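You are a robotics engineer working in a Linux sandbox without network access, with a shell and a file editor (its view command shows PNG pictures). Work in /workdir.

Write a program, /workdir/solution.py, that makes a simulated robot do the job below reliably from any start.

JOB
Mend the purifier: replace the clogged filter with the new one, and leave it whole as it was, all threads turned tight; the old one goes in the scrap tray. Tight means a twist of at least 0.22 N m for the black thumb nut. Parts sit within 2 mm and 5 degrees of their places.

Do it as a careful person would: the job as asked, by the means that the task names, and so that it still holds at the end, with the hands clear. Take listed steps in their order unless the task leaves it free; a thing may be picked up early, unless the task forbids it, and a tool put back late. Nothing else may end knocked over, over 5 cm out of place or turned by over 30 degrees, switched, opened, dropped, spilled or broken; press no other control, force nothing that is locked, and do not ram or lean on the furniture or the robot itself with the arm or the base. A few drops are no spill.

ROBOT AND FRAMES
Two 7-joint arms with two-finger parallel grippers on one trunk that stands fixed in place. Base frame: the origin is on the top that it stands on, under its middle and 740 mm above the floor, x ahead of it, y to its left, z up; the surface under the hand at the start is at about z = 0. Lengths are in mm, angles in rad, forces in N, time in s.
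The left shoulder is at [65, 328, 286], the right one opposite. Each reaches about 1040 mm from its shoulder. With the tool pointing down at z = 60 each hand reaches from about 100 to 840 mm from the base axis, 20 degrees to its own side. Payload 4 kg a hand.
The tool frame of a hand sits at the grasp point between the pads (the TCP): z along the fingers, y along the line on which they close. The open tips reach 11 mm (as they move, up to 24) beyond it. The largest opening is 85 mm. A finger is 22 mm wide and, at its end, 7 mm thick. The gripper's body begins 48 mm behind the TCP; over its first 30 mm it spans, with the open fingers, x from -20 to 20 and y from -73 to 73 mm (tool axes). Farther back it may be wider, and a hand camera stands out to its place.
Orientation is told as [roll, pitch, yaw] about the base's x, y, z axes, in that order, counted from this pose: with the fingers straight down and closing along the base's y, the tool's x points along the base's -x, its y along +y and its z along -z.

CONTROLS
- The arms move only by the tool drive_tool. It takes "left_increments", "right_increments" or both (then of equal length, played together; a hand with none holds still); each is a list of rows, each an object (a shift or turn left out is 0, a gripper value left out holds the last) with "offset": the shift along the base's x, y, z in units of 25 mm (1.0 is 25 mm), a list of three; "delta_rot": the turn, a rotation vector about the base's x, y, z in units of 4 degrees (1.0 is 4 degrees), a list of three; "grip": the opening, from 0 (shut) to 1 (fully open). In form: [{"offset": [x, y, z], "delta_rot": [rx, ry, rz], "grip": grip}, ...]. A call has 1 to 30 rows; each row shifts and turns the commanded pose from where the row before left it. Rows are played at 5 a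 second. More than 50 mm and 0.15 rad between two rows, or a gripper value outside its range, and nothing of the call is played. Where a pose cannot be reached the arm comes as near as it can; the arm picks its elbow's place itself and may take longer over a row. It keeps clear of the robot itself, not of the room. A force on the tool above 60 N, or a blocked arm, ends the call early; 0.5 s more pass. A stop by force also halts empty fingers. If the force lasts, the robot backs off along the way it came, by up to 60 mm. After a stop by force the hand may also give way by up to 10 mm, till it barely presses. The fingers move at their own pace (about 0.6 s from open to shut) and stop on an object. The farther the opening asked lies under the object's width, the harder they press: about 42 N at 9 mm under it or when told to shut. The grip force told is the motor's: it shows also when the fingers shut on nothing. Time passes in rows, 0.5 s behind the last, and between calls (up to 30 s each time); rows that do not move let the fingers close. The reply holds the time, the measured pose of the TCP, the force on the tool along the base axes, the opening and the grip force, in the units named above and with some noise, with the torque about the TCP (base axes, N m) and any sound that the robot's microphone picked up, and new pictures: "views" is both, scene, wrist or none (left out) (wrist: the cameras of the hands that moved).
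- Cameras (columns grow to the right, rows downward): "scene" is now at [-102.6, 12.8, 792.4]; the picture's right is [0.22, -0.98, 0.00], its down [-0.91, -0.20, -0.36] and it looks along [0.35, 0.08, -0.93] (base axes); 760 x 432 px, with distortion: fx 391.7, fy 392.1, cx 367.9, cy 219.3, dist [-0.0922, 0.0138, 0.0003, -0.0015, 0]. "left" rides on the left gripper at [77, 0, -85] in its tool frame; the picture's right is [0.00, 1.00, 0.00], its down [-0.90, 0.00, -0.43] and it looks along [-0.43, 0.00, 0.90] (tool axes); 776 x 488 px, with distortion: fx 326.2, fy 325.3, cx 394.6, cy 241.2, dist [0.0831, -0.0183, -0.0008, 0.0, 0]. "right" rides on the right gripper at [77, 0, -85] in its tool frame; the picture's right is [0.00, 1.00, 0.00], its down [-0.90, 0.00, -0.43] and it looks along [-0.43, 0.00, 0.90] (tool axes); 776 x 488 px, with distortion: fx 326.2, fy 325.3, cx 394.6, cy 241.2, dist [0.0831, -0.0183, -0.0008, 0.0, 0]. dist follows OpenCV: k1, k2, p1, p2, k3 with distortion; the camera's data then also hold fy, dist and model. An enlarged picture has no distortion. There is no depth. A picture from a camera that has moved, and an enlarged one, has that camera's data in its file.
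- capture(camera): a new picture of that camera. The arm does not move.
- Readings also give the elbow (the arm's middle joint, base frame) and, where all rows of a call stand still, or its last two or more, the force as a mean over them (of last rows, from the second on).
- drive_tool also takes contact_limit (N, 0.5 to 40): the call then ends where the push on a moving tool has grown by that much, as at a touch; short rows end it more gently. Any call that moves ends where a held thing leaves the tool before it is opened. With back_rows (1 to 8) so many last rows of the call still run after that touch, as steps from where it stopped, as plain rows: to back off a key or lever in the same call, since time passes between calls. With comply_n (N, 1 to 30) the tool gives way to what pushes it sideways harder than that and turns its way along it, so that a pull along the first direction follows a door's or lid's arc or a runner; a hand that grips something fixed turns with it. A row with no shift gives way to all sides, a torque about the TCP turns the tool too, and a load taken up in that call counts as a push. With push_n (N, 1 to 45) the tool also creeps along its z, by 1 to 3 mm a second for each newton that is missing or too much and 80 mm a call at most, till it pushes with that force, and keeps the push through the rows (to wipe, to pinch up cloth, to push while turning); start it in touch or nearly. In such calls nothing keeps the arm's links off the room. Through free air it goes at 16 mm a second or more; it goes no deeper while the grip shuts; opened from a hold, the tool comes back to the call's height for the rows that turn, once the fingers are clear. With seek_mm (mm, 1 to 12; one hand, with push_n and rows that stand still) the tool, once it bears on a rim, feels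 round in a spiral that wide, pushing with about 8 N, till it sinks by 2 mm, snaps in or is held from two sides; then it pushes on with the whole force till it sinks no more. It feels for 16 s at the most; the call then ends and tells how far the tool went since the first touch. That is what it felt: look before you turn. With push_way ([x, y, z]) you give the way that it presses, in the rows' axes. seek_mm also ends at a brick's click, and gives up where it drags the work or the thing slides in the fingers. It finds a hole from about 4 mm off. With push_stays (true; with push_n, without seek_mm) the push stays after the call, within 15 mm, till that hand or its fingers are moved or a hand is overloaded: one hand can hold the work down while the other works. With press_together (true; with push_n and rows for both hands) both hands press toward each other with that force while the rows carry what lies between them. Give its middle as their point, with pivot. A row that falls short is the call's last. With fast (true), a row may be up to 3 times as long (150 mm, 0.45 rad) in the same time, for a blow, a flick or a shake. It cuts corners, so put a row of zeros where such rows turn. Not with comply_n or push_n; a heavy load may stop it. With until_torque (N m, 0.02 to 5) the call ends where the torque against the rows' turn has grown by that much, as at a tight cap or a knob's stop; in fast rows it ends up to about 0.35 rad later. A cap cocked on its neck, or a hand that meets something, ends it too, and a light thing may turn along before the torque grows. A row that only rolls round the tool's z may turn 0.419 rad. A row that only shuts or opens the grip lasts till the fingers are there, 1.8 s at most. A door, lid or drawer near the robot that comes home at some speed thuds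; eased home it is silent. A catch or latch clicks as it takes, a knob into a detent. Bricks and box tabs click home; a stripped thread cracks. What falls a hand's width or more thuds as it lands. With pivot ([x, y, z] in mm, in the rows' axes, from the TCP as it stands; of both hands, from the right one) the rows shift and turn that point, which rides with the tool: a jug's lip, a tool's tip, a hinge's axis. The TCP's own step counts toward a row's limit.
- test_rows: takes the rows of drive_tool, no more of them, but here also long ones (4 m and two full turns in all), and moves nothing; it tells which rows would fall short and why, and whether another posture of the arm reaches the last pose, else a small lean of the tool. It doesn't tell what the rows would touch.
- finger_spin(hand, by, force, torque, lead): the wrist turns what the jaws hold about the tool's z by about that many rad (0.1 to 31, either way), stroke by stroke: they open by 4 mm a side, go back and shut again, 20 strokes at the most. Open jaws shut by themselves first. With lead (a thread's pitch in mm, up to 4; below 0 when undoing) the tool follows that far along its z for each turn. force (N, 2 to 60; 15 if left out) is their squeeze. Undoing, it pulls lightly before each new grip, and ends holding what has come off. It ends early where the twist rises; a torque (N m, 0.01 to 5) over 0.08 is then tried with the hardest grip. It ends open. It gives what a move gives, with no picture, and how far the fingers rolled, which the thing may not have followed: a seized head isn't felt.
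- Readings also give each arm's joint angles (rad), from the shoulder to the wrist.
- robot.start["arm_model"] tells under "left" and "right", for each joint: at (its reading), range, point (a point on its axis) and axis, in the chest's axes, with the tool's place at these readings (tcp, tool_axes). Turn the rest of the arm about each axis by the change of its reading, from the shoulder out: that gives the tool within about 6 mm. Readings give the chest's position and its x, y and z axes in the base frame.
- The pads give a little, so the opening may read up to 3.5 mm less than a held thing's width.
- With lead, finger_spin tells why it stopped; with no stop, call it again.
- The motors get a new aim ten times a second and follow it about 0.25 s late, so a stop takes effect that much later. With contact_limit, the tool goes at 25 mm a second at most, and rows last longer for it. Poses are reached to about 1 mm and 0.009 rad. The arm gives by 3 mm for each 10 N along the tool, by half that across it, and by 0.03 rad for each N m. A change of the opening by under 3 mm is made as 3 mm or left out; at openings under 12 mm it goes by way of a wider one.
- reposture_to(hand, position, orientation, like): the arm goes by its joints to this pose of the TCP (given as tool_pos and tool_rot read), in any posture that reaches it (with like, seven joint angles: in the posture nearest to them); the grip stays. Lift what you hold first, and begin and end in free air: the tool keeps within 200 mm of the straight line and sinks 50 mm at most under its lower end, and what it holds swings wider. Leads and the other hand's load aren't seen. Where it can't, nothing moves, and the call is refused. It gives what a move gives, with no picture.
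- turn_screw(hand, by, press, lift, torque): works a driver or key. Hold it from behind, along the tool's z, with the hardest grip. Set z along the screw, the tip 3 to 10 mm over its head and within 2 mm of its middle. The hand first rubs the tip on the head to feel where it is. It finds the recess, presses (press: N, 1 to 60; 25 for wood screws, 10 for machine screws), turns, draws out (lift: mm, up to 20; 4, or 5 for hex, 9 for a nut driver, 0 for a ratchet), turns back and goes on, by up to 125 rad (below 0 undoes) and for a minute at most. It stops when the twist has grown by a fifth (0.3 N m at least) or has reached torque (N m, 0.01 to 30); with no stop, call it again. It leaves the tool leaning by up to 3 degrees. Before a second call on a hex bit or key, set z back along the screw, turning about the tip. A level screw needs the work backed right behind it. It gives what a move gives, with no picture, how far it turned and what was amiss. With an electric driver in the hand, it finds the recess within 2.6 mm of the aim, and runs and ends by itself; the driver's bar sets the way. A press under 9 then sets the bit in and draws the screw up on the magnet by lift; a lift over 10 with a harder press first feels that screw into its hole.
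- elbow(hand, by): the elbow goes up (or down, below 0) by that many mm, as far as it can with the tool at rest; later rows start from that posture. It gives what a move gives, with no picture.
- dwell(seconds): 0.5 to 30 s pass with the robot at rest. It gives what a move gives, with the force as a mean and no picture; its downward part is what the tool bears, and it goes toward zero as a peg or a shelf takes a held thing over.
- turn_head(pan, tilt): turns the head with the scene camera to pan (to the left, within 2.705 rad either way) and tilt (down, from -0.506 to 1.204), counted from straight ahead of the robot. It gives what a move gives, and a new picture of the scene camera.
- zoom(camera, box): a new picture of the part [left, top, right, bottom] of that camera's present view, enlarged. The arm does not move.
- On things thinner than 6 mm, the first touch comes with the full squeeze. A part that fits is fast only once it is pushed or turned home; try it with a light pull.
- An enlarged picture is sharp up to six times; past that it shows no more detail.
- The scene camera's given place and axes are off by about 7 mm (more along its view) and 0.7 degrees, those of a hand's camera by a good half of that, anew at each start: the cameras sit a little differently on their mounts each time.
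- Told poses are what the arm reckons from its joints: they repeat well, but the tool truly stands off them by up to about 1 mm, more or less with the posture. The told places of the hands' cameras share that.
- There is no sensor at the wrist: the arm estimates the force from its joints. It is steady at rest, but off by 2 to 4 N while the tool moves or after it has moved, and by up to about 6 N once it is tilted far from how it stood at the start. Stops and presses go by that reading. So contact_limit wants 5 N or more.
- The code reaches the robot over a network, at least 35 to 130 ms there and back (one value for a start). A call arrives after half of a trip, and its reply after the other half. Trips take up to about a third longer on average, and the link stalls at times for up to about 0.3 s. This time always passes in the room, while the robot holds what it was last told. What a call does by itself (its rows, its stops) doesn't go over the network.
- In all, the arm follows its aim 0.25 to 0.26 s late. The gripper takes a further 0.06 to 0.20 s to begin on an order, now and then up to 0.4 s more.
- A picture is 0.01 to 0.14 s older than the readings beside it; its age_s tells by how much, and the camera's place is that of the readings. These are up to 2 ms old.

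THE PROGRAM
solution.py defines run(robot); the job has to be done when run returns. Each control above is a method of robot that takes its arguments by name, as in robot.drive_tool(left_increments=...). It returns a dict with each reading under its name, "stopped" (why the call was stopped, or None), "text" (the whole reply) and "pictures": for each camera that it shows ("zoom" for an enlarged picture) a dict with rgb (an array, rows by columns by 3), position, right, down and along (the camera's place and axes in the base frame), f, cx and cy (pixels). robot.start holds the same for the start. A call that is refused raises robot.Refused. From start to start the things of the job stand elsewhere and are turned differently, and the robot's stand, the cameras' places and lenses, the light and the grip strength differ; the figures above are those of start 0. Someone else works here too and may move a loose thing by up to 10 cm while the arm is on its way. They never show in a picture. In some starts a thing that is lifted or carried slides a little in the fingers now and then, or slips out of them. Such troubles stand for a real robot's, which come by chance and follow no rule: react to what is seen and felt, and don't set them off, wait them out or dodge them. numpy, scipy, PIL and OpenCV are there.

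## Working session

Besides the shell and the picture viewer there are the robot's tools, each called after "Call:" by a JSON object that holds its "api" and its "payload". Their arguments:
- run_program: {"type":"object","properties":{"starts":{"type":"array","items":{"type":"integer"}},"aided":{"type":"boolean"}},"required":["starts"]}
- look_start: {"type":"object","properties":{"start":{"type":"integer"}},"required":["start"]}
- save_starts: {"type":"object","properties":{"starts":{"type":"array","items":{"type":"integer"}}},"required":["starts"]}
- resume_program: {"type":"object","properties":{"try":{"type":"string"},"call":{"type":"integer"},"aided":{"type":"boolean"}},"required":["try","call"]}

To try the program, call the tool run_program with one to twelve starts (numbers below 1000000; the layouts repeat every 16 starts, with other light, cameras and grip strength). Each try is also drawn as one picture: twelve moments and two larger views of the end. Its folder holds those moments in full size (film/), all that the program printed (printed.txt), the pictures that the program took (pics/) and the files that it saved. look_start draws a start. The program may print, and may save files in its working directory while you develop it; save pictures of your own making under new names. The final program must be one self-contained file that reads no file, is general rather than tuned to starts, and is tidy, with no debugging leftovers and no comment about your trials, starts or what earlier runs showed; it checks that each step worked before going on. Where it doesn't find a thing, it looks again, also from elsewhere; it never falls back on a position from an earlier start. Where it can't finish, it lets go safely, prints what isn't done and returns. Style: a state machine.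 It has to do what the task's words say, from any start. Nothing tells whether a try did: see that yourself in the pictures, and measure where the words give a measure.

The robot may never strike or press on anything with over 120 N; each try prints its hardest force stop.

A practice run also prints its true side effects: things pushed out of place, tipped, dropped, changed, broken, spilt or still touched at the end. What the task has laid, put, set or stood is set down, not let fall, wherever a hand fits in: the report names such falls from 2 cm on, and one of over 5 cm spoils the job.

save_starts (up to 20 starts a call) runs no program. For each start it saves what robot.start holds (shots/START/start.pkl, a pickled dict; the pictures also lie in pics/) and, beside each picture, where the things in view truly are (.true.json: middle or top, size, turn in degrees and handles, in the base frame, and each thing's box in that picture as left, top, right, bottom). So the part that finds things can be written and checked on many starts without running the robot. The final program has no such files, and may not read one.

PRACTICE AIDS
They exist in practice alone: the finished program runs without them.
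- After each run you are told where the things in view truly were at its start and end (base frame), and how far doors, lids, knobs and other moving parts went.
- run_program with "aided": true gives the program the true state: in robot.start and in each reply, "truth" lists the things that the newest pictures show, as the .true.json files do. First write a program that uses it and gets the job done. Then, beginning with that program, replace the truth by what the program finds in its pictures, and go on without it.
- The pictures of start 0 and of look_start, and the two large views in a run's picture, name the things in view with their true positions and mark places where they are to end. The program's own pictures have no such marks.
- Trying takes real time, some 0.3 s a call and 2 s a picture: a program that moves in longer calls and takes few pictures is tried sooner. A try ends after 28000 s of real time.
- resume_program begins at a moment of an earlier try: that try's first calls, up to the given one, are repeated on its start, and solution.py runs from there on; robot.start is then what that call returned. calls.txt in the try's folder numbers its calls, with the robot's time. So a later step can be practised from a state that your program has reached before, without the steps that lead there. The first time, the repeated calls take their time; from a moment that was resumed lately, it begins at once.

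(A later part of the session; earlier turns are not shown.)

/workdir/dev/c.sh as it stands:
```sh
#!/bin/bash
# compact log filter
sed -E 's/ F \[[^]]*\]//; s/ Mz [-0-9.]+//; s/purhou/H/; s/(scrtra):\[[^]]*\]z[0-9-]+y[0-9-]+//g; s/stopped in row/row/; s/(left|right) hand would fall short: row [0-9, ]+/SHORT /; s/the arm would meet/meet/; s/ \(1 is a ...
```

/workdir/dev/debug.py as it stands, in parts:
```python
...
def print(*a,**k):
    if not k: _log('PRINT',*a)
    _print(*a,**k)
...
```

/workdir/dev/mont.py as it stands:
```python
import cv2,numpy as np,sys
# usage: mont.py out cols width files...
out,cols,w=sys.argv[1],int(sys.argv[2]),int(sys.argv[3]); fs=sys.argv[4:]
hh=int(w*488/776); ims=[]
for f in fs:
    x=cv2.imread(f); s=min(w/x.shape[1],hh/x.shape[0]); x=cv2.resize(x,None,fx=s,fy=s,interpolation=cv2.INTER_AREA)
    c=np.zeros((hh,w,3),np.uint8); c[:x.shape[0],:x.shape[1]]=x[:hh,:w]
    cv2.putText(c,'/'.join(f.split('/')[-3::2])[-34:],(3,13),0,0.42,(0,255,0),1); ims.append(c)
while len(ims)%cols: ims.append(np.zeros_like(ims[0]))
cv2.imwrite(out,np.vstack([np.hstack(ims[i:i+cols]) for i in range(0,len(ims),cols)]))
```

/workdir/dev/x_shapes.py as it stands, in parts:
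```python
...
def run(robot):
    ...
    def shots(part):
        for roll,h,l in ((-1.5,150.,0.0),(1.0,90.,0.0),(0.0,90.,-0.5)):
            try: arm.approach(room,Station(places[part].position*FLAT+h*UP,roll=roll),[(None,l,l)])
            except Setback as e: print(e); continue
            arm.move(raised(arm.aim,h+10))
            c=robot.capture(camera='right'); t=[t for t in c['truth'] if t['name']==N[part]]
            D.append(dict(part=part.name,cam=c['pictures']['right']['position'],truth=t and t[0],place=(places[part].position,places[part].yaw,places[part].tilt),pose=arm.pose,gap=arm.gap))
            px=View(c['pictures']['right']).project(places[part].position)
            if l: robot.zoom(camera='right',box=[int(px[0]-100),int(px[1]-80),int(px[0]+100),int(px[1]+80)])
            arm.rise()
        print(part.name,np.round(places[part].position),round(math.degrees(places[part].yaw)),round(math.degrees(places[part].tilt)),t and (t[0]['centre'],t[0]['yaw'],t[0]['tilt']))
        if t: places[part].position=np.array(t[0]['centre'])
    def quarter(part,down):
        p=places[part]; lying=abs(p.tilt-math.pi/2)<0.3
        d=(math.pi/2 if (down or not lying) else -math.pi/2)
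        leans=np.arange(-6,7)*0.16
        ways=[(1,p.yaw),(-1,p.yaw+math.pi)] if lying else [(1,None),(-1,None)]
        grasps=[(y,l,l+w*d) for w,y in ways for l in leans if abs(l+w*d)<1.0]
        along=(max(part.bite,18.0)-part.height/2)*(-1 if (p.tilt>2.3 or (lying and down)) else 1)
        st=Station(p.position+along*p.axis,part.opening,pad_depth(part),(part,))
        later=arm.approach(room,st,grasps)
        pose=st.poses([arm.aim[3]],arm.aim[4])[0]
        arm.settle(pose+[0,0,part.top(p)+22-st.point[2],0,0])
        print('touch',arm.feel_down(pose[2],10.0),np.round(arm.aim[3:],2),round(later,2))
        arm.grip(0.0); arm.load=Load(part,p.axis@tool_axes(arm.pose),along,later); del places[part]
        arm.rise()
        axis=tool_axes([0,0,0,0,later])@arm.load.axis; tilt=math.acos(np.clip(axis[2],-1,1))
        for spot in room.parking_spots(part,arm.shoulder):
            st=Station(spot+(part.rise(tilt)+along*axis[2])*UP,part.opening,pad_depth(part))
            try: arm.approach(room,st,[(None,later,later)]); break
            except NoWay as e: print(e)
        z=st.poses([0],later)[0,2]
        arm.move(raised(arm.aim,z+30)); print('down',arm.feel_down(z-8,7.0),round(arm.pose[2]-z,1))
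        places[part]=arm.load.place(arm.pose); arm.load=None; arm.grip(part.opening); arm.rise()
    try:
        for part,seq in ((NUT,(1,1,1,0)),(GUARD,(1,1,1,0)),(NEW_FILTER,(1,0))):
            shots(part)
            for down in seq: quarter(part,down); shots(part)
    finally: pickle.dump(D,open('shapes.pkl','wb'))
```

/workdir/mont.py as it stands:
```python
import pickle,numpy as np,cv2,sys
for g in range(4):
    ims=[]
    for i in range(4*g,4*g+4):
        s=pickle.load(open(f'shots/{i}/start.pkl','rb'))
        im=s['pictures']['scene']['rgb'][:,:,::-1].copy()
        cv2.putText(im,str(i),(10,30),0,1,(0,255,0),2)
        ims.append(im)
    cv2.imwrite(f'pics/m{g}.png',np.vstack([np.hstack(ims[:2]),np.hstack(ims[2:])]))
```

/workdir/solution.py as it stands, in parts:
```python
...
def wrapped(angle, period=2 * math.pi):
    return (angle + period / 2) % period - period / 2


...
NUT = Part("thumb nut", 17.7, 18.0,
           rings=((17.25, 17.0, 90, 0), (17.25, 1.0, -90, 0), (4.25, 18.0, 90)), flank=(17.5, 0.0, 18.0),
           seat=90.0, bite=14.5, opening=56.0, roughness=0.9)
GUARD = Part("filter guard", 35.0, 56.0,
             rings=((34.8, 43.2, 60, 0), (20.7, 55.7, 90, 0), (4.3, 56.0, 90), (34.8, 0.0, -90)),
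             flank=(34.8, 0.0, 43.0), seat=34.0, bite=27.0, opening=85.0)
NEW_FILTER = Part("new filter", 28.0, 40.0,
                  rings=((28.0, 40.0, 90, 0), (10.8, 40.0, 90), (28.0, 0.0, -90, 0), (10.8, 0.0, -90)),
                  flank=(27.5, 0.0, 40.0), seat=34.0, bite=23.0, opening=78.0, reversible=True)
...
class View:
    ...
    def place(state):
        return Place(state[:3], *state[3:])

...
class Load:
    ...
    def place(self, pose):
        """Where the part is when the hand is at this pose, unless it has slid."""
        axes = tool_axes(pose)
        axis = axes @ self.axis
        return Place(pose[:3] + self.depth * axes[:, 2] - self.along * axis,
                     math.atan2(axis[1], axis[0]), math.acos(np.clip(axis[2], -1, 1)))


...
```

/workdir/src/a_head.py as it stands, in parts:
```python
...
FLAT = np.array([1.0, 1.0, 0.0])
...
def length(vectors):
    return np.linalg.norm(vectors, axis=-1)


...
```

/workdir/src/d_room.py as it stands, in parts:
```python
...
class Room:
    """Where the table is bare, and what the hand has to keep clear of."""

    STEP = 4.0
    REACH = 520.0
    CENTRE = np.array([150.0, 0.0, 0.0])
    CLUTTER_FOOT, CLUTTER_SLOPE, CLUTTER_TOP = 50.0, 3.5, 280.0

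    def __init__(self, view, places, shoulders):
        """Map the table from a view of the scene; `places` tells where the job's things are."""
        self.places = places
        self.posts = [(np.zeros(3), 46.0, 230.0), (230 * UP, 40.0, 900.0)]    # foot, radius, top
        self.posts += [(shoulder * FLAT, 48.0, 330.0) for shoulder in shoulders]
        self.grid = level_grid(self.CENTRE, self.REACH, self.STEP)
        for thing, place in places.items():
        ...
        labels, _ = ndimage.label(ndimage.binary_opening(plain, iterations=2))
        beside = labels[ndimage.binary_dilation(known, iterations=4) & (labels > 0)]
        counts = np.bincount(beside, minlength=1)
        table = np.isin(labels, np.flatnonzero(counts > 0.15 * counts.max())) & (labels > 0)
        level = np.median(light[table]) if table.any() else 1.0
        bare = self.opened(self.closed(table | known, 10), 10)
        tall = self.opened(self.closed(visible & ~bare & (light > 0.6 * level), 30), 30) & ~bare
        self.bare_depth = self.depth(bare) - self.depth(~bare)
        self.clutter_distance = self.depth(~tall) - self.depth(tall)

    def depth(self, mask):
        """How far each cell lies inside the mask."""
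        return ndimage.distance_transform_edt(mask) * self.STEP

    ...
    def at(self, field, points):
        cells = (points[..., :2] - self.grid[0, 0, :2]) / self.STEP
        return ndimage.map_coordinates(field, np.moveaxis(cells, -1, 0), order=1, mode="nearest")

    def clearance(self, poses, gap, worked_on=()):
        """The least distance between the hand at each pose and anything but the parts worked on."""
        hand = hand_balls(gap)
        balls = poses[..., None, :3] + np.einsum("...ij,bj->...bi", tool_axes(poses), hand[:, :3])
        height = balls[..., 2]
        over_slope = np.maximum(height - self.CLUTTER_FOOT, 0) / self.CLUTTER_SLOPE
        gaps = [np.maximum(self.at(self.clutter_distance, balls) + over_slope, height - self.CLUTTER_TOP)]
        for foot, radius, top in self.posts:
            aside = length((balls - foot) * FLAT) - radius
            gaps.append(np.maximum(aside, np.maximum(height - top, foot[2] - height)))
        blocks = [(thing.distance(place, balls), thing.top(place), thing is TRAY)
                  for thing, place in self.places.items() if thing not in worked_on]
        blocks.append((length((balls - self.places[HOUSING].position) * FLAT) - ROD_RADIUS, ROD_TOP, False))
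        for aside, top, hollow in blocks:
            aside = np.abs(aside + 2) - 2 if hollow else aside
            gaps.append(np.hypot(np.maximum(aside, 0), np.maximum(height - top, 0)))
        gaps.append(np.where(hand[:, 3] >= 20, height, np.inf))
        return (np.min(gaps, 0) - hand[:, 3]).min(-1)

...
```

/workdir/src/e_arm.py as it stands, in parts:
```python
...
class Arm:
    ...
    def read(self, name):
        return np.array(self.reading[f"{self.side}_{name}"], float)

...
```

Call:
{"api": "resume_program", "payload": {"try": "023_start4", "call": 61, "aided": true}}

```text
start 4: the program ran to its end; ended at 817 s after 346 calls; force stops 0; side effects: none; picture: runs/024_start4/film.png
truly, at the start (base frame, mm): blue purifier housing middle [226.0, 103.0, 51.0], turned -87.0 degrees; new filter middle [87.0, 199.0, 20.0], turned -90.0 degrees; steel filter guard middle [226.0, 103.0, 62.0], turned -87.0 degrees; black thumb nut middle [226.0, 103.0, 99.0], turned -87.0 degrees; clogged filter middle [226.0, 103.0, 54.0], turned -87.0 degrees; scrap top [181.0, -81.0, 4.0], turned -88.0 degrees; leaflet middle [467.0, 720.0, 133.0], turned -90.0 degrees; leaflet middle [460.0, 107.0, 133.0], turned -87.0 degrees; small white push button middle [303.0, 480.0, 18.0], turned -90.0 degrees; blue push button middle [228.0, 515.0, 18.0], turned -90.0 degrees; yellow push button middle [228.0, 445.0, 18.0], turned -90.0 degrees; scrap tray middle [181.0, -81.0, 18.0], turned -88.0 degrees; wooden controller case middle [178.0, 720.0, 29.0], turned -90.0 degrees
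truly, at the end (base frame, mm): blue purifier housing middle [226.0, 103.0, 51.0], turned -87.0 degrees; new filter middle [87.0, 200.0, 20.0], turned -90.0 degrees; steel filter guard middle [337.0, -233.0, 28.0], turned -102.0 degrees; clogged filter middle [226.0, 103.0, 54.0], turned -87.0 degrees; scrap top [181.0, -81.0, 4.0], turned -88.0 degrees; red push button middle [68.0, 445.0, 18.0], turned -90.0 degrees; blue push button middle [148.0, 445.0, 18.0], turned -90.0 degrees; yellow push button middle [228.0, 445.0, 18.0], turned -90.0 degrees; scrap tray middle [181.0, -81.0, 18.0], turned -88.0 degrees; yellow push button middle [68.0, 515.0, 18.0], turned -90.0 degrees; blue push button middle [228.0, 515.0, 18.0], turned -90.0 degrees; small white push button middle [303.0, 480.0, 18.0], turned -90.0 degrees; leaflet middle [462.0, 113.0, 133.0], turned -86.0 degrees
d to [158.0, -244.0, 18.0]
no way for the right hand to [74.0, -208.0, 18.0]
no way for the right hand to [374.0, 404.0, 18.0]
no way for the right hand to [254.0, -268.0, 18.0]
down True 3.1
thumb nut [224. 242.   9.] -60 0 ([223.0, 242.0, 9.0], 164.0, 0)
filter guard [ 295. -216.   28.] -86 0 ([295.0, -216.0, 28.0], -86.0, 0)
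touch False [-2.88 -0.64] 0.93
down True -0.3
filter guard [ 338. -232.   35.] 105 90 ([338.0, -232.0, 34.0], -165.0, 90)
touch False [ 1.83 -0.64] 0.93
down True 0.4
filter guard [ 337. -232.   29.] 63 180 ([338.0, -233.0, 28.0], 117.0, 180)
touch False [ 3.14 -0.64] 0.93
down True -0.0
filter guard [ 338. -231.   35.] -75 90 ([338.0, -232.0, 35.0], 15.0, 90)
touch False [ 1.83 -0.64] 0.93
down True 0.1
filter guard [ 338. -232.   28.] 125 0 ([337.0, -233.0, 28.0], -102.0, 0)
new filter [ 87. 199.  20.] -90 0 ([87.0, 199.0, 20.0], -90.0, 0)
touch False [4.98 0.64] -0.93
no way for the right hand to [86.0, 176.0, 28.0]
no way for the right hand to [38.0, 164.0, 28.0]
no way for the right hand to [134.0, 212.0, 28.0]
no way for the right hand to [26.0, 212.0, 28.0]
no way for the right hand to [242.0, 332.0, 28.0]
no way for the right hand to [158.0, 260.0, 28.0]
no way for the right hand to [434.0, -208.0, 28.0]
no way for the right hand to [194.0, 296.0, 28.0]
no way for the right hand to [278.0, 368.0, 28.0]
no way for the right hand to [14.0, -148.0, 28.0]
no way for the right hand to [230.0, -268.0, 28.0]
no way for the right hand to [26.0, -196.0, 28.0]
no way for the right hand to [182.0, -256.0, 28.0]
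no way for the right hand to [374.0, 416.0, 28.0]
down True -3.0
new filter [ 87. 199.  20.] 53 0 ([87.0, 199.0, 20.0], -90.0, 0)
touch False [-1.3   0.64] -0.93
no way for the right hand to [86.0, 176.0, 28.0]
no way for the right hand to [38.0, 164.0, 28.0]
no way for the right hand to [134.0, 212.0, 28.0]
no way for the right hand to [26.0, 212.0, 28.0]
no way for the right hand to [242.0, 332.0, 28.0]
no way for the right hand to [158.0, 260.0, 28.0]
no way for the right hand to [434.0, -208.0, 28.0]
no way for the right hand to [194.0, 296.0, 28.0]
no way for the right hand to [278.0, 368.0, 28.0]
no way for the right hand to [14.0, -148.0, 28.0]
no way for the right hand to [230.0, -268.0, 28.0]
no way for the right hand to [26.0, -196.0, 28.0]
no way for the right hand to [182.0, -256.0, 28.0]
no way for the right hand to [374.0, 416.0, 28.0]
down True -2.6
new filter [ 87. 199.  21.] 53 0 ([87.0, 200.0, 20.0], -90.0, 0)
```

```bash
cd /workdir && python - <<'EOF'
p='/workdir/src/d_room.py'; s=open(p).read()
s=s.replace("""        self.clutter_distance = self.depth(~tall) - self.depth(tall)
""","""        self.clutter_distance = self.distance_from_clutter(tall, view.origin)

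    def distance_from_clutter(self, tall, eye):
        \"\"\"Distances, layer by layer, from what fills the cells that tall things hide from the eye.

        Such things are taken to rise steeply from the edge that faces the eye.
        \"\"\"
        away = (self.grid - eye) * FLAT
        away /= length(away)[..., None] + 1e-9
        heights = np.arange(0, 2 * self.CLUTTER_TOP, self.LAYER)
        setbacks = np.maximum(heights - self.CLUTTER_FOOT, 0) / self.CLUTTER_SLOPE
        filled = np.dstack([tall & self.at(tall, self.grid - setback * away) for setback in setbacks])
        filled[..., heights > self.CLUTTER_TOP] = False
        filled[0, 0, 0] = True
        return ndimage.distance_transform_edt(~filled, (self.STEP, self.STEP, self.LAYER))
""")
s=s.replace("""    STEP = 4.0
""","""    STEP, LAYER = 4.0, 14.0
""")
s=s.replace("""        cells = (points[..., :2] - self.grid[0, 0, :2]) / self.STEP
        return ndimage.map_coordinates(field, np.moveaxis(cells, -1, 0), order=1, mode="nearest")""",
"""        cells = (points - self.grid[0, 0]) / [self.STEP, self.STEP, self.LAYER]
        return ndimage.map_coordinates(field, np.moveaxis(cells, -1, 0)[:field.ndim], order=1, mode="nearest")""")
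s=s.replace("""        over_slope = np.maximum(height - self.CLUTTER_FOOT, 0) / self.CLUTTER_SLOPE
        gaps = [np.maximum(self.at(self.clutter_distance, balls) + over_slope, height - self.CLUTTER_TOP)]
""","""        gaps = [self.at(self.clutter_distance, balls) - self.CLUTTER_MARGIN]
""")
s=s.replace("CLUTTER_FOOT, CLUTTER_SLOPE, CLUTTER_TOP = 50.0, 3.5, 280.0","CLUTTER_FOOT, CLUTTER_SLOPE, CLUTTER_TOP, CLUTTER_MARGIN = 40.0, 3.2, 280.0, 5.0")
s=s.replace("self.at(tall, self.grid - setback * away)","(self.at(1.0 * tall, self.grid - setback * away) > 0.5)")
open(p,'w').write(s)
EOF
ls runs/024_start4/pics | grep -c png; python dev/mont.py /tmp/m.png 4 480 $(ls runs/024_start4/pics/*zoom*.png)
```

```text
53
```

View /tmp/m.png

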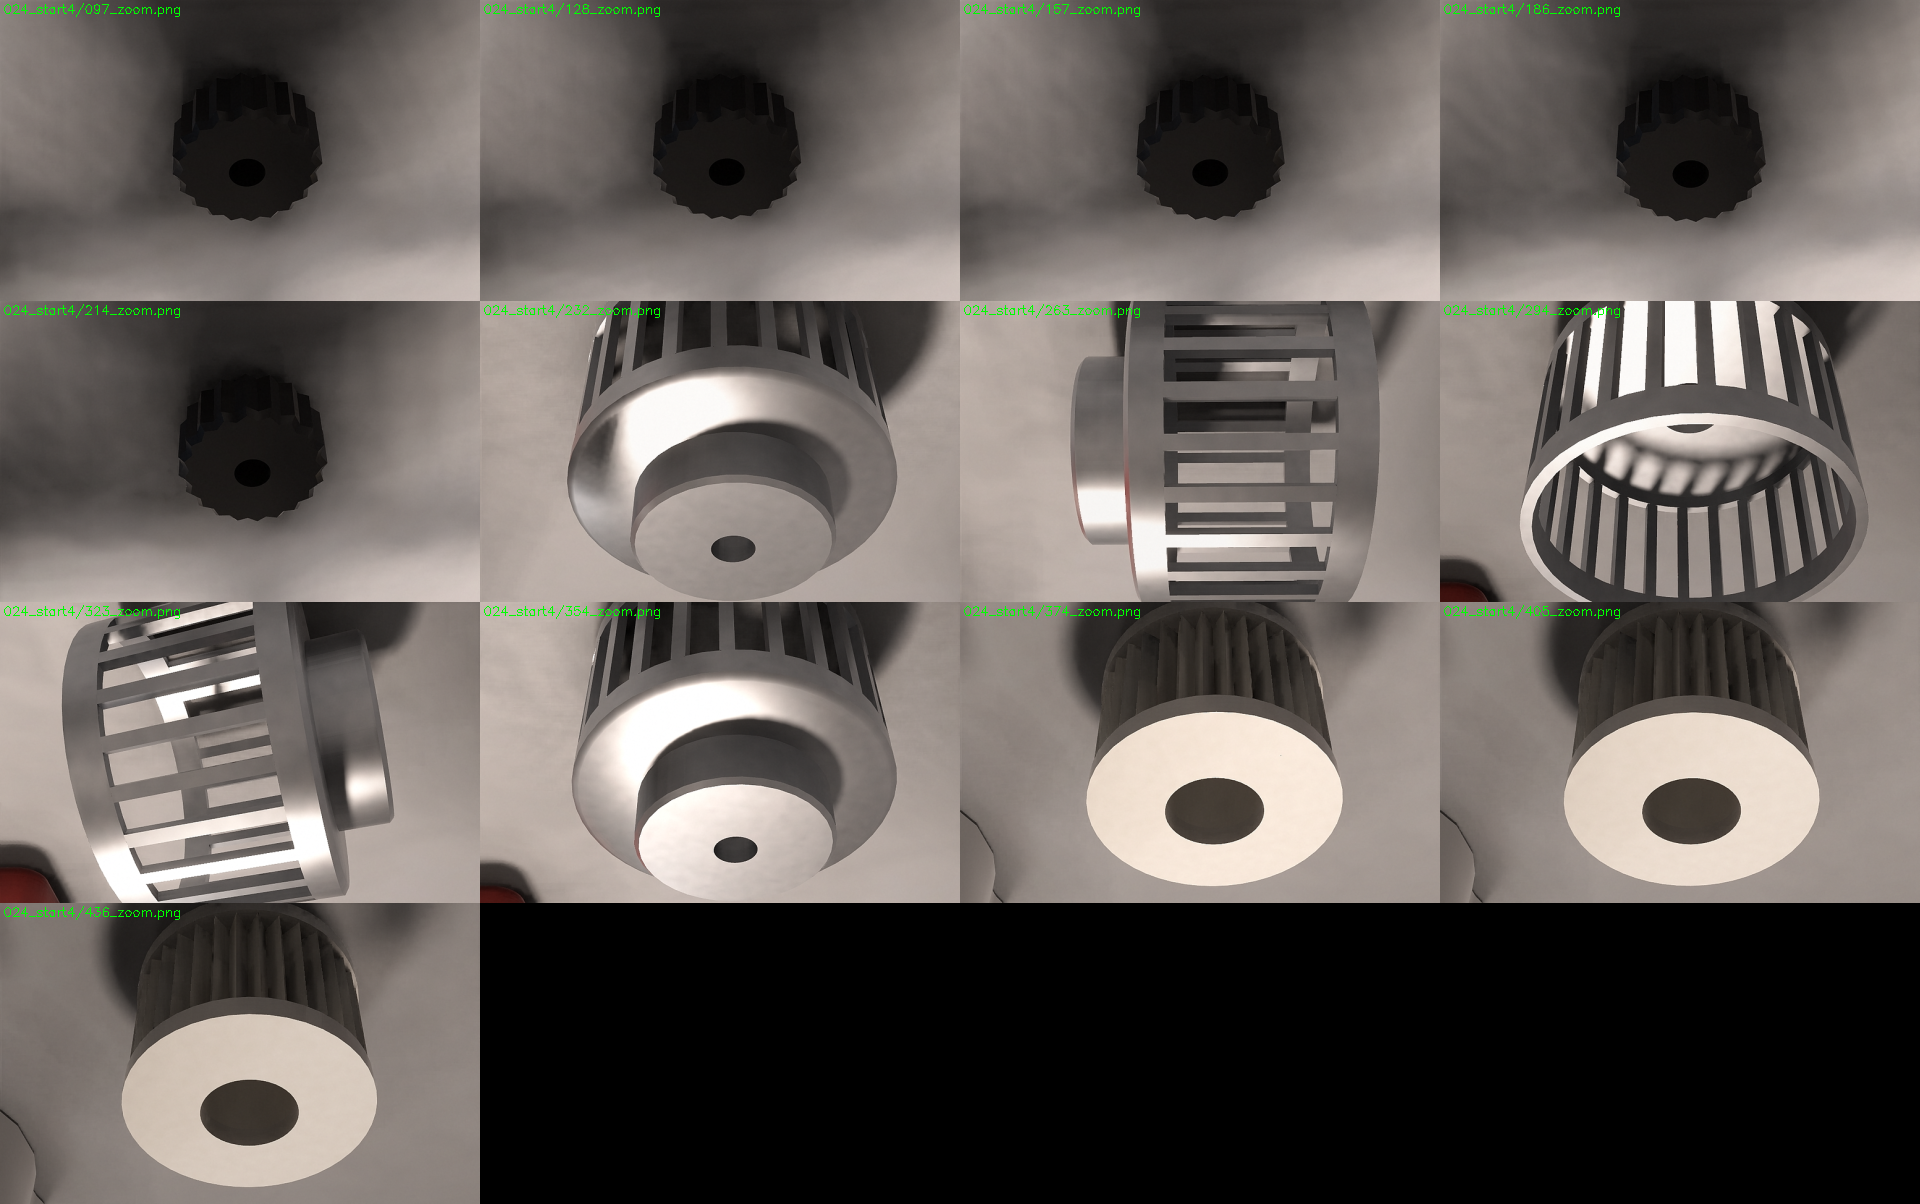

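```bash
cd /workdir && python - <<'EOF'
p='/workdir/dev/x_shapes.py'; s=open(p).read()
s=s.replace("leans=np.arange(-6,7)*0.16","leans=np.array([-0.72,-0.55,0.85,1.02])").replace("if abs(l+w*d)<1.0","if -0.75<l+w*d<1.05").replace("except NoWay as e: print(e)","except NoWay as e: print('nw',end=' ')")
open(p,'w').write(s)
EOF
cat src/[a-y]_*.py dev/x_shapes.py > solution.py; grep -B3 "===== scrap_old" runs/023_start3/log.txt | dev/c.sh 150
```

```text
59 t296 drv r 7 rows [354, -180, 164.7] [0.004, 0.002, -1.044] gap 85.3 0.0 q [-0.2, 0.4, -0.8, 2.1, 0.3, 0.8, 1.3]  
60 capture  H:[160, 16]z0y-97 newfil:[59, 190]z0y125 filgua:[355, -180]z0y-94 thunut:[162, 157]z0y139 
   FIND filter guard [354.1, -180.5, 0] yaw 0 sup 0.88 err [-0.9, -0.5, 0] 0.2s
===== scrap_old_filter
```

Call:
{"api": "resume_program", "payload": {"try": "023_start3", "call": 59, "aided": true}}

```text
start 3: the program crashed; ended at 376 s after 54 calls; force stops 0; side effects: none; picture: runs/025_start3/film.png
truly, at the start (base frame, mm): blue purifier housing middle [160.0, 16.0, 51.0], turned -97.0 degrees; new filter middle [59.0, 190.0, 20.0], turned 125.0 degrees; steel filter guard middle [160.0, 16.0, 62.0], turned -97.0 degrees; black thumb nut middle [160.0, 16.0, 99.0], turned -97.0 degrees; scrap top [203.0, -193.0, 4.0], turned -84.0 degrees; leaflet middle [413.0, 155.0, 133.0], turned -103.0 degrees; scrap tray middle [203.0, -193.0, 18.0], turned -84.0 degrees; small white push button middle [303.0, 480.0, 18.0], turned -90.0 degrees; yellow push button middle [228.0, 445.0, 18.0], turned -90.0 degrees
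truly, at the end (base frame, mm): blue purifier housing middle [160.0, 16.0, 51.0], turned -97.0 degrees; new filter middle [59.0, 190.0, 20.0], turned 125.0 degrees; steel filter guard middle [355.0, -180.0, 28.0], turned -94.0 degrees; black thumb nut middle [178.0, 260.0, 18.0], turned 165.0 degrees; clogged filter middle [160.0, 16.0, 54.0], turned -97.0 degrees; scrap top [203.0, -193.0, 4.0], turned -84.0 degrees; blue push button middle [148.0, 445.0, 18.0], turned -90.0 degrees; yellow push button middle [228.0, 445.0, 18.0], turned -90.0 degrees; leaflet middle [413.0, 155.0, 133.0], turned -103.0 degrees; red push button middle [68.0, 445.0, 18.0], turned -90.0 degrees; small white push button middle [303.0, 480.0, 18.0], turned -90.0 degrees; red push button middle [148.0, 515.0, 18.0], turned -90.0 degrees; blue push button middle [228.0, 515.0, 18.0], turned -90.0 degrees; yellow push button middle [68.0, 515.0, 18.0], turned -90.0 degrees
thumb nut [162. 157.   9.] 139 0 ([162.0, 157.0, 9.0], 139.0, 0)
touch False [ 4.19 -0.55] 1.02
nw nw down True -0.6
thumb nut [184. 257.  17.] -105 90 ([178.0, 260.0, 18.0], 165.0, 90)
Traceback (most recent call last):
  File "solution.py", line 879, in run
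    for down in seq: quarter(part,down); shots(part)
                     ~~~~~~~^^^^^^^^^^^
  File "solution.py", line 862, in quarter
    later=arm.approach(room,st,grasps)
  File "solution.py", line 828, in approach
    raise NoWay(f"no way for the {self.side} hand to {np.round(station.point).tolist()}")
<run_path>.NoWay: no way for the right hand to [180.0, 269.0, 18.0]
```

```bash
cd /workdir && python - <<'EOF'
p='/workdir/dev/x_shapes.py'; s=open(p).read()
s=s.replace("leans=np.array([-0.72,-0.55,0.85,1.02])","leans=np.array([-0.72,-0.55,-0.33,0.85,1.02,1.24])").replace("if -0.75<l+w*d<1.05]","if -0.75<l+w*d<1.25]+([(y,0.0,1.25) for w,y in ways if w*d>0] if lying else [])")
s=s.replace("places[part]=arm.load.place(arm.pose);","places[part]=arm.load.place(arm.pose); places[part].tilt=round(places[part].tilt/(math.pi/2))*math.pi/2;")
s=s.replace("        if t: places[part].position=np.array(t[0]['centre'])","        if t: places[part].position=np.array(t[0]['centre']); places[part].yaw+=wrapped(math.radians(t[0]['yaw']+90)-places[part].yaw,math.pi)")
s=s.replace("((NUT,(1,1,1,0)),(GUARD,(1,1,1,0)),(NEW_FILTER,(1,0)))","((NUT,(1,1,1,0)),(NEW_FILTER,(1,0)),(GUARD,(1,1,1,0)))")
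open(p,'w').write(s)
EOF
cat src/[a-y]_*.py dev/x_shapes.py > solution.py
```

```text
(no output)
```

Call:
{"api": "resume_program", "payload": {"try": "023_start3", "call": 59, "aided": true}}

```text
start 3: the program crashed; ended at 343 s after 31 calls; force stops 0; side effects: none; picture: runs/026_start3/film.png
truly, at the start (base frame, mm): blue purifier housing middle [160.0, 16.0, 51.0], turned -97.0 degrees; new filter middle [59.0, 190.0, 20.0], turned 125.0 degrees; steel filter guard middle [160.0, 16.0, 62.0], turned -97.0 degrees; black thumb nut middle [160.0, 16.0, 99.0], turned -97.0 degrees; scrap top [203.0, -193.0, 4.0], turned -84.0 degrees; leaflet middle [413.0, 155.0, 133.0], turned -103.0 degrees; scrap tray middle [203.0, -193.0, 18.0], turned -84.0 degrees; small white push button middle [303.0, 480.0, 18.0], turned -90.0 degrees; yellow push button middle [228.0, 445.0, 18.0], turned -90.0 degrees
truly, at the end (base frame, mm): blue purifier housing middle [160.0, 16.0, 51.0], turned -97.0 degrees; new filter middle [59.0, 190.0, 20.0], turned 125.0 degrees; steel filter guard middle [355.0, -180.0, 28.0], turned -94.0 degrees; black thumb nut middle [285.0, 297.0, 10.0], turned 132.0 degrees; clogged filter middle [160.0, 16.0, 54.0], turned -97.0 degrees; scrap top [203.0, -193.0, 4.0], turned -84.0 degrees; leaflet middle [413.0, 155.0, 133.0], turned -103.0 degrees; yellow push button middle [228.0, 445.0, 18.0], turned -90.0 degrees; small white push button middle [303.0, 480.0, 18.0], turned -90.0 degrees; blue push button middle [228.0, 515.0, 18.0], turned -90.0 degrees; scrap tray middle [203.0, -193.0, 18.0], turned -84.0 degrees; yellow push button middle [68.0, 515.0, 18.0], turned -90.0 degrees
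thumb nut [162. 157.   9.] 139 0 ([162.0, 157.0, 9.0], 139.0, 0)
touch False [ 4.19 -0.55] 1.02
Traceback (most recent call last):
  File "solution.py", line 879, in run
    for down in seq: quarter(part,down); shots(part)
                     ~~~~~~~^^^^^^^^^^^
  File "solution.py", line 867, in quarter
    arm.rise()
    ~~~~~~~~^^
  File "solution.py", line 709, in rise
    self.move(raised(self.aim, height), stride=25.0)
    ~~~~~~~~~^^^^^^^^^^^^^^^^^^^^^^^^^^^^^^^^^^^^^^^
  File "solution.py", line 687, in move
    stopped = self.drive(self.steps_to(waypoints, stride), opening)
  File "solution.py", line 666, in drive
    stopped = self.call("drive_tool", **{f"{self.side}_increments": rows[first:first + 30]}, **options)
  File "solution.py", line 639, in call
    raise Setback(f"the {part.name} has slipped out of the fingers")
<run_path>.Setback: the thumb nut has slipped out of the fingers
```

```bash
cd /workdir && ls -la . src src_v1 dev && cat src/a_head.py src/b_things.py
```

```text
.:
total 88
drwxr-xr-x 10 agent agent  4096 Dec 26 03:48 .
drwxr-xr-x 22 root  root   4096 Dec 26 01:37 ..
drwxr-xr-x  2 agent agent  4096 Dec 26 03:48 __pycache__
drwxr-xr-x  2 agent agent  4096 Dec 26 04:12 dev
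-rw-r--r--  1 agent agent   373 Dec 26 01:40 mont.py
drwxr-xr-x  2 agent agent  4096 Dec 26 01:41 pics
drwxr-xr-x 57 agent agent  4096 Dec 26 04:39 runs
drwxr-xr-x 34 agent agent  4096 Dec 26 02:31 shots
-rw-r--r--  1 agent agent 43560 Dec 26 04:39 solution.py
drwxr-xr-x  2 agent agent  4096 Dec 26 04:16 src
drwxr-xr-x  2 agent agent  4096 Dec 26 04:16 src_v1
drwxr-xr-x  3 agent agent  4096 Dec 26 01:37 start0

dev:
total 60
drwxr-xr-x  2 agent agent 4096 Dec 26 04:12 .
drwxr-xr-x 10 agent agent 4096 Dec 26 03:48 ..
-rw-r--r--  1 agent agent 2432 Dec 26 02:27 base.py
-rwxr-xr-x  1 agent agent  220 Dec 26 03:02 build.sh
-rwxr-xr-x  1 agent agent  476 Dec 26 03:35 c.sh
-rw-r--r--  1 agent agent 3842 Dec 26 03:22 debug.py
-rw-r--r--  1 agent agent  316 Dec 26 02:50 lib.py
-rw-r--r--  1 agent agent  607 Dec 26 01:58 mont.py
-rw-r--r--  1 agent agent 1139 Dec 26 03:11 roomview.py
-rwxr-xr-x  1 agent agent  187 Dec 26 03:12 show.sh
-rw-r--r--  1 agent agent  505 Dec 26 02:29 sv.py
-rw-r--r--  1 agent agent  978 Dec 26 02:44 tol.py
-rw-r--r--  1 agent agent  646 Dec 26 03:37 x_look.py
-rw-r--r--  1 agent agent 3645 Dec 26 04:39 x_shapes.py
-rw-r--r--  1 agent agent 1310 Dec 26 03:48 x_slip.py

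src:
total 56
drwxr-xr-x  2 agent agent  4096 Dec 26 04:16 .
drwxr-xr-x 10 agent agent  4096 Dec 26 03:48 ..
-rw-r--r--  1 agent agent  1520 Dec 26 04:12 a_head.py
-rw-r--r--  1 agent agent  6041 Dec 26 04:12 b_things.py
-rw-r--r--  1 agent agent 11149 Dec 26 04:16 c_vision.py
-rw-r--r--  1 agent agent  7048 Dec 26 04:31 d_room.py
-rw-r--r--  1 agent agent 14157 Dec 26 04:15 e_arm.py

src_v1:
total 72
drwxr-xr-x  2 agent agent  4096 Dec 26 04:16 .
drwxr-xr-x 10 agent agent  4096 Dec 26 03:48 ..
-rw-r--r--  1 agent agent   460 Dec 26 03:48 a_head.py
-rw-r--r--  1 agent agent  4012 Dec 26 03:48 b_things.py
-rw-r--r--  1 agent agent 11497 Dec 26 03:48 c_vision.py
-rw-r--r--  1 agent agent  5739 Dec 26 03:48 d_room.py
-rw-r--r--  1 agent agent 11306 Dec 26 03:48 e_arm.py
-rw-r--r--  1 agent agent 11541 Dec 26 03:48 f_task.py
-rw-r--r--  1 agent agent 11636 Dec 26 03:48 f_task_b.py
"""Replace the purifier's clogged filter.

The program is a state machine (class Mender). Lengths are in mm, angles in rad,
forces in N, and places are in the robot's base frame.
"""
import itertools
import math
from collections import Counter
from dataclasses import dataclass, replace
from enum import Enum

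import cv2
import numpy as np
from scipy import ndimage
from scipy.optimize import least_squares
from scipy.spatial.transform import Rotation

UP = np.array([0.0, 0.0, 1.0])
FLAT = np.array([1.0, 1.0, 0.0])
TOOL_DOWN = np.diag([-1.0, 1.0, -1.0])


def wrapped(angle, period=2 * math.pi):
    return (angle + period / 2) % period - period / 2


def length(vectors):
    return np.linalg.norm(vectors, axis=-1)


def turning(yaw, tilt=0.0):
    """The matrix that tilts about y and then turns about the vertical."""
    c, s, ct, st = math.cos(yaw), math.sin(yaw), math.cos(tilt), math.sin(tilt)
    return np.array([[c * ct, -s, c * st], [s * ct, c, s * st], [-st, 0.0, ct]])


def spokes(angles):
    """Level unit vectors at these bearings."""
    return np.stack([np.cos(angles), np.sin(angles), np.zeros(len(angles))], -1)


def circle(count):
    return spokes(np.arange(count) * 2 * math.pi / count)


def level_grid(centre, reach, step):
    """Points of a level square round the centre; rows run along x and columns along y."""
    ticks = np.arange(-math.ceil(reach / step), math.ceil(reach / step) + 1) * step
    return np.stack(np.meshgrid(ticks, ticks, [0.0], indexing="ij"), -1)[:, :, 0] + centre


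# ---------------------------------------------------------------- the things of the job

@dataclass
class Place:
    """Where a thing is."""
    position: np.ndarray    # the middle of a part, or of a slab's underside
    yaw: float = 0.0        # of a slab's sides, or of the way that a tipped part's top points
    tilt: float = 0.0       # of a part's axis from upright
    support: float = 0.0    # share of its edges that the pictures bear out

    @property
    def axes(self):
        return turning(self.yaw, self.tilt)

    @property
    def axis(self):
        return self.axes[:, 2]


def box_distance(offsets, yaw, half, corner):
    """Signed distance, seen from above, to a rectangle with round corners."""
    local = np.abs(offsets @ turning(yaw))[..., :2] - (np.asarray(half) - corner)
    return length(np.maximum(local, 0)) + np.minimum(local.max(-1), 0) - corner


@dataclass(frozen=True)
class Slab:
    """A coloured thing whose outline is a rectangle with round corners."""
    name: str
    half: tuple
    corner: float
    rim: float          # height of the outline
    floor: float        # height of the face on which other things rest
    tint: tuple         # weights of red, green and blue that set it off from the table
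    covered: float      # radius of the middle that other parts may cover
    roughness = 0.5     # how far the real outline strays from this shape

    def distance(self, place, points):
        return box_distance(points - place.position, place.yaw, self.half, self.corner)

    def top(self, place):
        return self.rim + 2

    def outline(self, place, eye):
        """Points of the outline, anticlockwise, its directions there, and which the eye can see."""
        inner = np.array([*self.half, 0.0]) - self.corner * FLAT
        points, normals = [], []
        for side in range(4):
            arc = spokes((side + np.linspace(0, 1, 8)) * math.pi / 2)
            here, there = np.sign(arc[3]) * inner, np.sign(np.cross(UP, arc[3])) * inner
            line = np.linspace(here, there, 22)[1:-1]
            normals += [arc, np.tile(arc[-1], (len(line), 1))]
            points += [here + self.corner * arc, line + self.corner * arc[-1]]
        points = np.vstack(points) @ place.axes.T + place.position + self.rim * UP
        return points, np.cross(UP, np.vstack(normals)) @ place.axes.T, np.ones(len(points), bool)


@dataclass(frozen=True)
class Part:
    """A round part that sits on the purifier's rod."""
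    name: str
    radius: float
    height: float
    rings: tuple        # circular edges: radius, height, and the slopes of the normals of the faces there
    flank: tuple        # its side: radius, lowest and highest height
    seat: float         # height of its underside on the purifier
    bite: float         # height at which the ends of the pads take it
    opening: float      # of the fingers round it
    reversible: bool = False
    roughness: float = 0.4
    tint = None

    def rise(self, tilt):
        """How high its middle is over its lowest point."""
        return self.radius * abs(math.sin(tilt)) + self.height / 2 * abs(math.cos(tilt))

    def resting(self, point, floor, yaw=0.0, tilt=0.0):
        return Place(point * FLAT + (floor + self.rise(tilt)) * UP, yaw, tilt)

    def underside(self, place):
        return place.position[2] - self.rise(place.tilt)

    def top(self, place):
        return place.position[2] + self.rise(place.tilt)

    def distance(self, place, points):
        half = self.rise(place.tilt + math.pi / 2), self.radius
        corner = min(half) * abs(math.cos(place.tilt))
        return box_distance(points - place.position, place.yaw, half, corner)

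    def outline(self, place, eye):
        """Points of its edges, their directions there, and which the eye can see."""
        eye = (eye - place.position) @ place.axes + self.height / 2 * UP
        points, directions, seen = [], [], []
        for radius, height, *slopes in self.rings:
            out = circle(16 if radius < 8 else 32 if radius < 22 else 48)
            ring = height * UP + radius * out
            sight = (eye - ring) / length(eye - ring)[:, None]
            facing = [np.sum(sight * (math.cos(s) * out + math.sin(s) * UP), 1) for s in np.radians(slopes)]
            points.append(ring)
            directions.append(np.cross(UP, out))
            seen.append(np.max(facing, 0) > 0.08)
        radius, low, high = self.flank
        aside = math.hypot(*eye[:2])
        heights = np.arange(low + 2, high, 3.0)[:, None] * UP
        for out in spokes(math.atan2(eye[1], eye[0]) + np.array([-1, 1]) * math.acos(radius / max(aside, radius))):
            points.append(radius * out + heights)
            directions.append(np.tile(UP, (len(heights), 1)))
            seen.append(np.full(len(heights), aside > 0.7 * length(eye)))
        points = (np.vstack(points) - self.height / 2 * UP) @ place.axes.T + place.position
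        return points, np.vstack(directions) @ place.axes.T, np.concatenate(seen)


HOUSING = Slab("purifier housing", (62.7, 62.7), 16.3, 32.0, 34.0, (-1.0, 0.0, 1.0), 42.0)
TRAY = Slab("scrap tray", (75.0, 60.0), 9.0, 34.0, 4.0, (1.0, -1.0, 0.0), 0.0)
NUT = Part("thumb nut", 17.7, 18.0,
           rings=((17.25, 17.0, 90, 0), (17.25, 1.0, -90, 0), (4.25, 18.0, 90)), flank=(17.5, 0.0, 18.0),
           seat=90.0, bite=14.5, opening=56.0, roughness=0.9)
GUARD = Part("filter guard", 35.0, 56.0,
             rings=((34.8, 43.2, 60, 0), (20.7, 55.7, 90, 0), (4.3, 56.0, 90), (34.8, 0.0, -90)),
             flank=(34.8, 0.0, 43.0), seat=34.0, bite=27.0, opening=85.0)
NEW_FILTER = Part("new filter", 28.0, 40.0,
                  rings=((28.0, 40.0, 90, 0), (10.8, 40.0, 90), (28.0, 0.0, -90, 0), (10.8, 0.0, -90)),
                  flank=(27.5, 0.0, 40.0), seat=34.0, bite=23.0, opening=78.0, reversible=True)
OLD_FILTER = replace(NEW_FILTER, name="clogged filter")
ROD_RADIUS, ROD_TOP = 4.0, 102.0
THREAD_TOP = 97.0       # the nut's underside where its thread begins to take
THREAD_PITCH = 1.25
```

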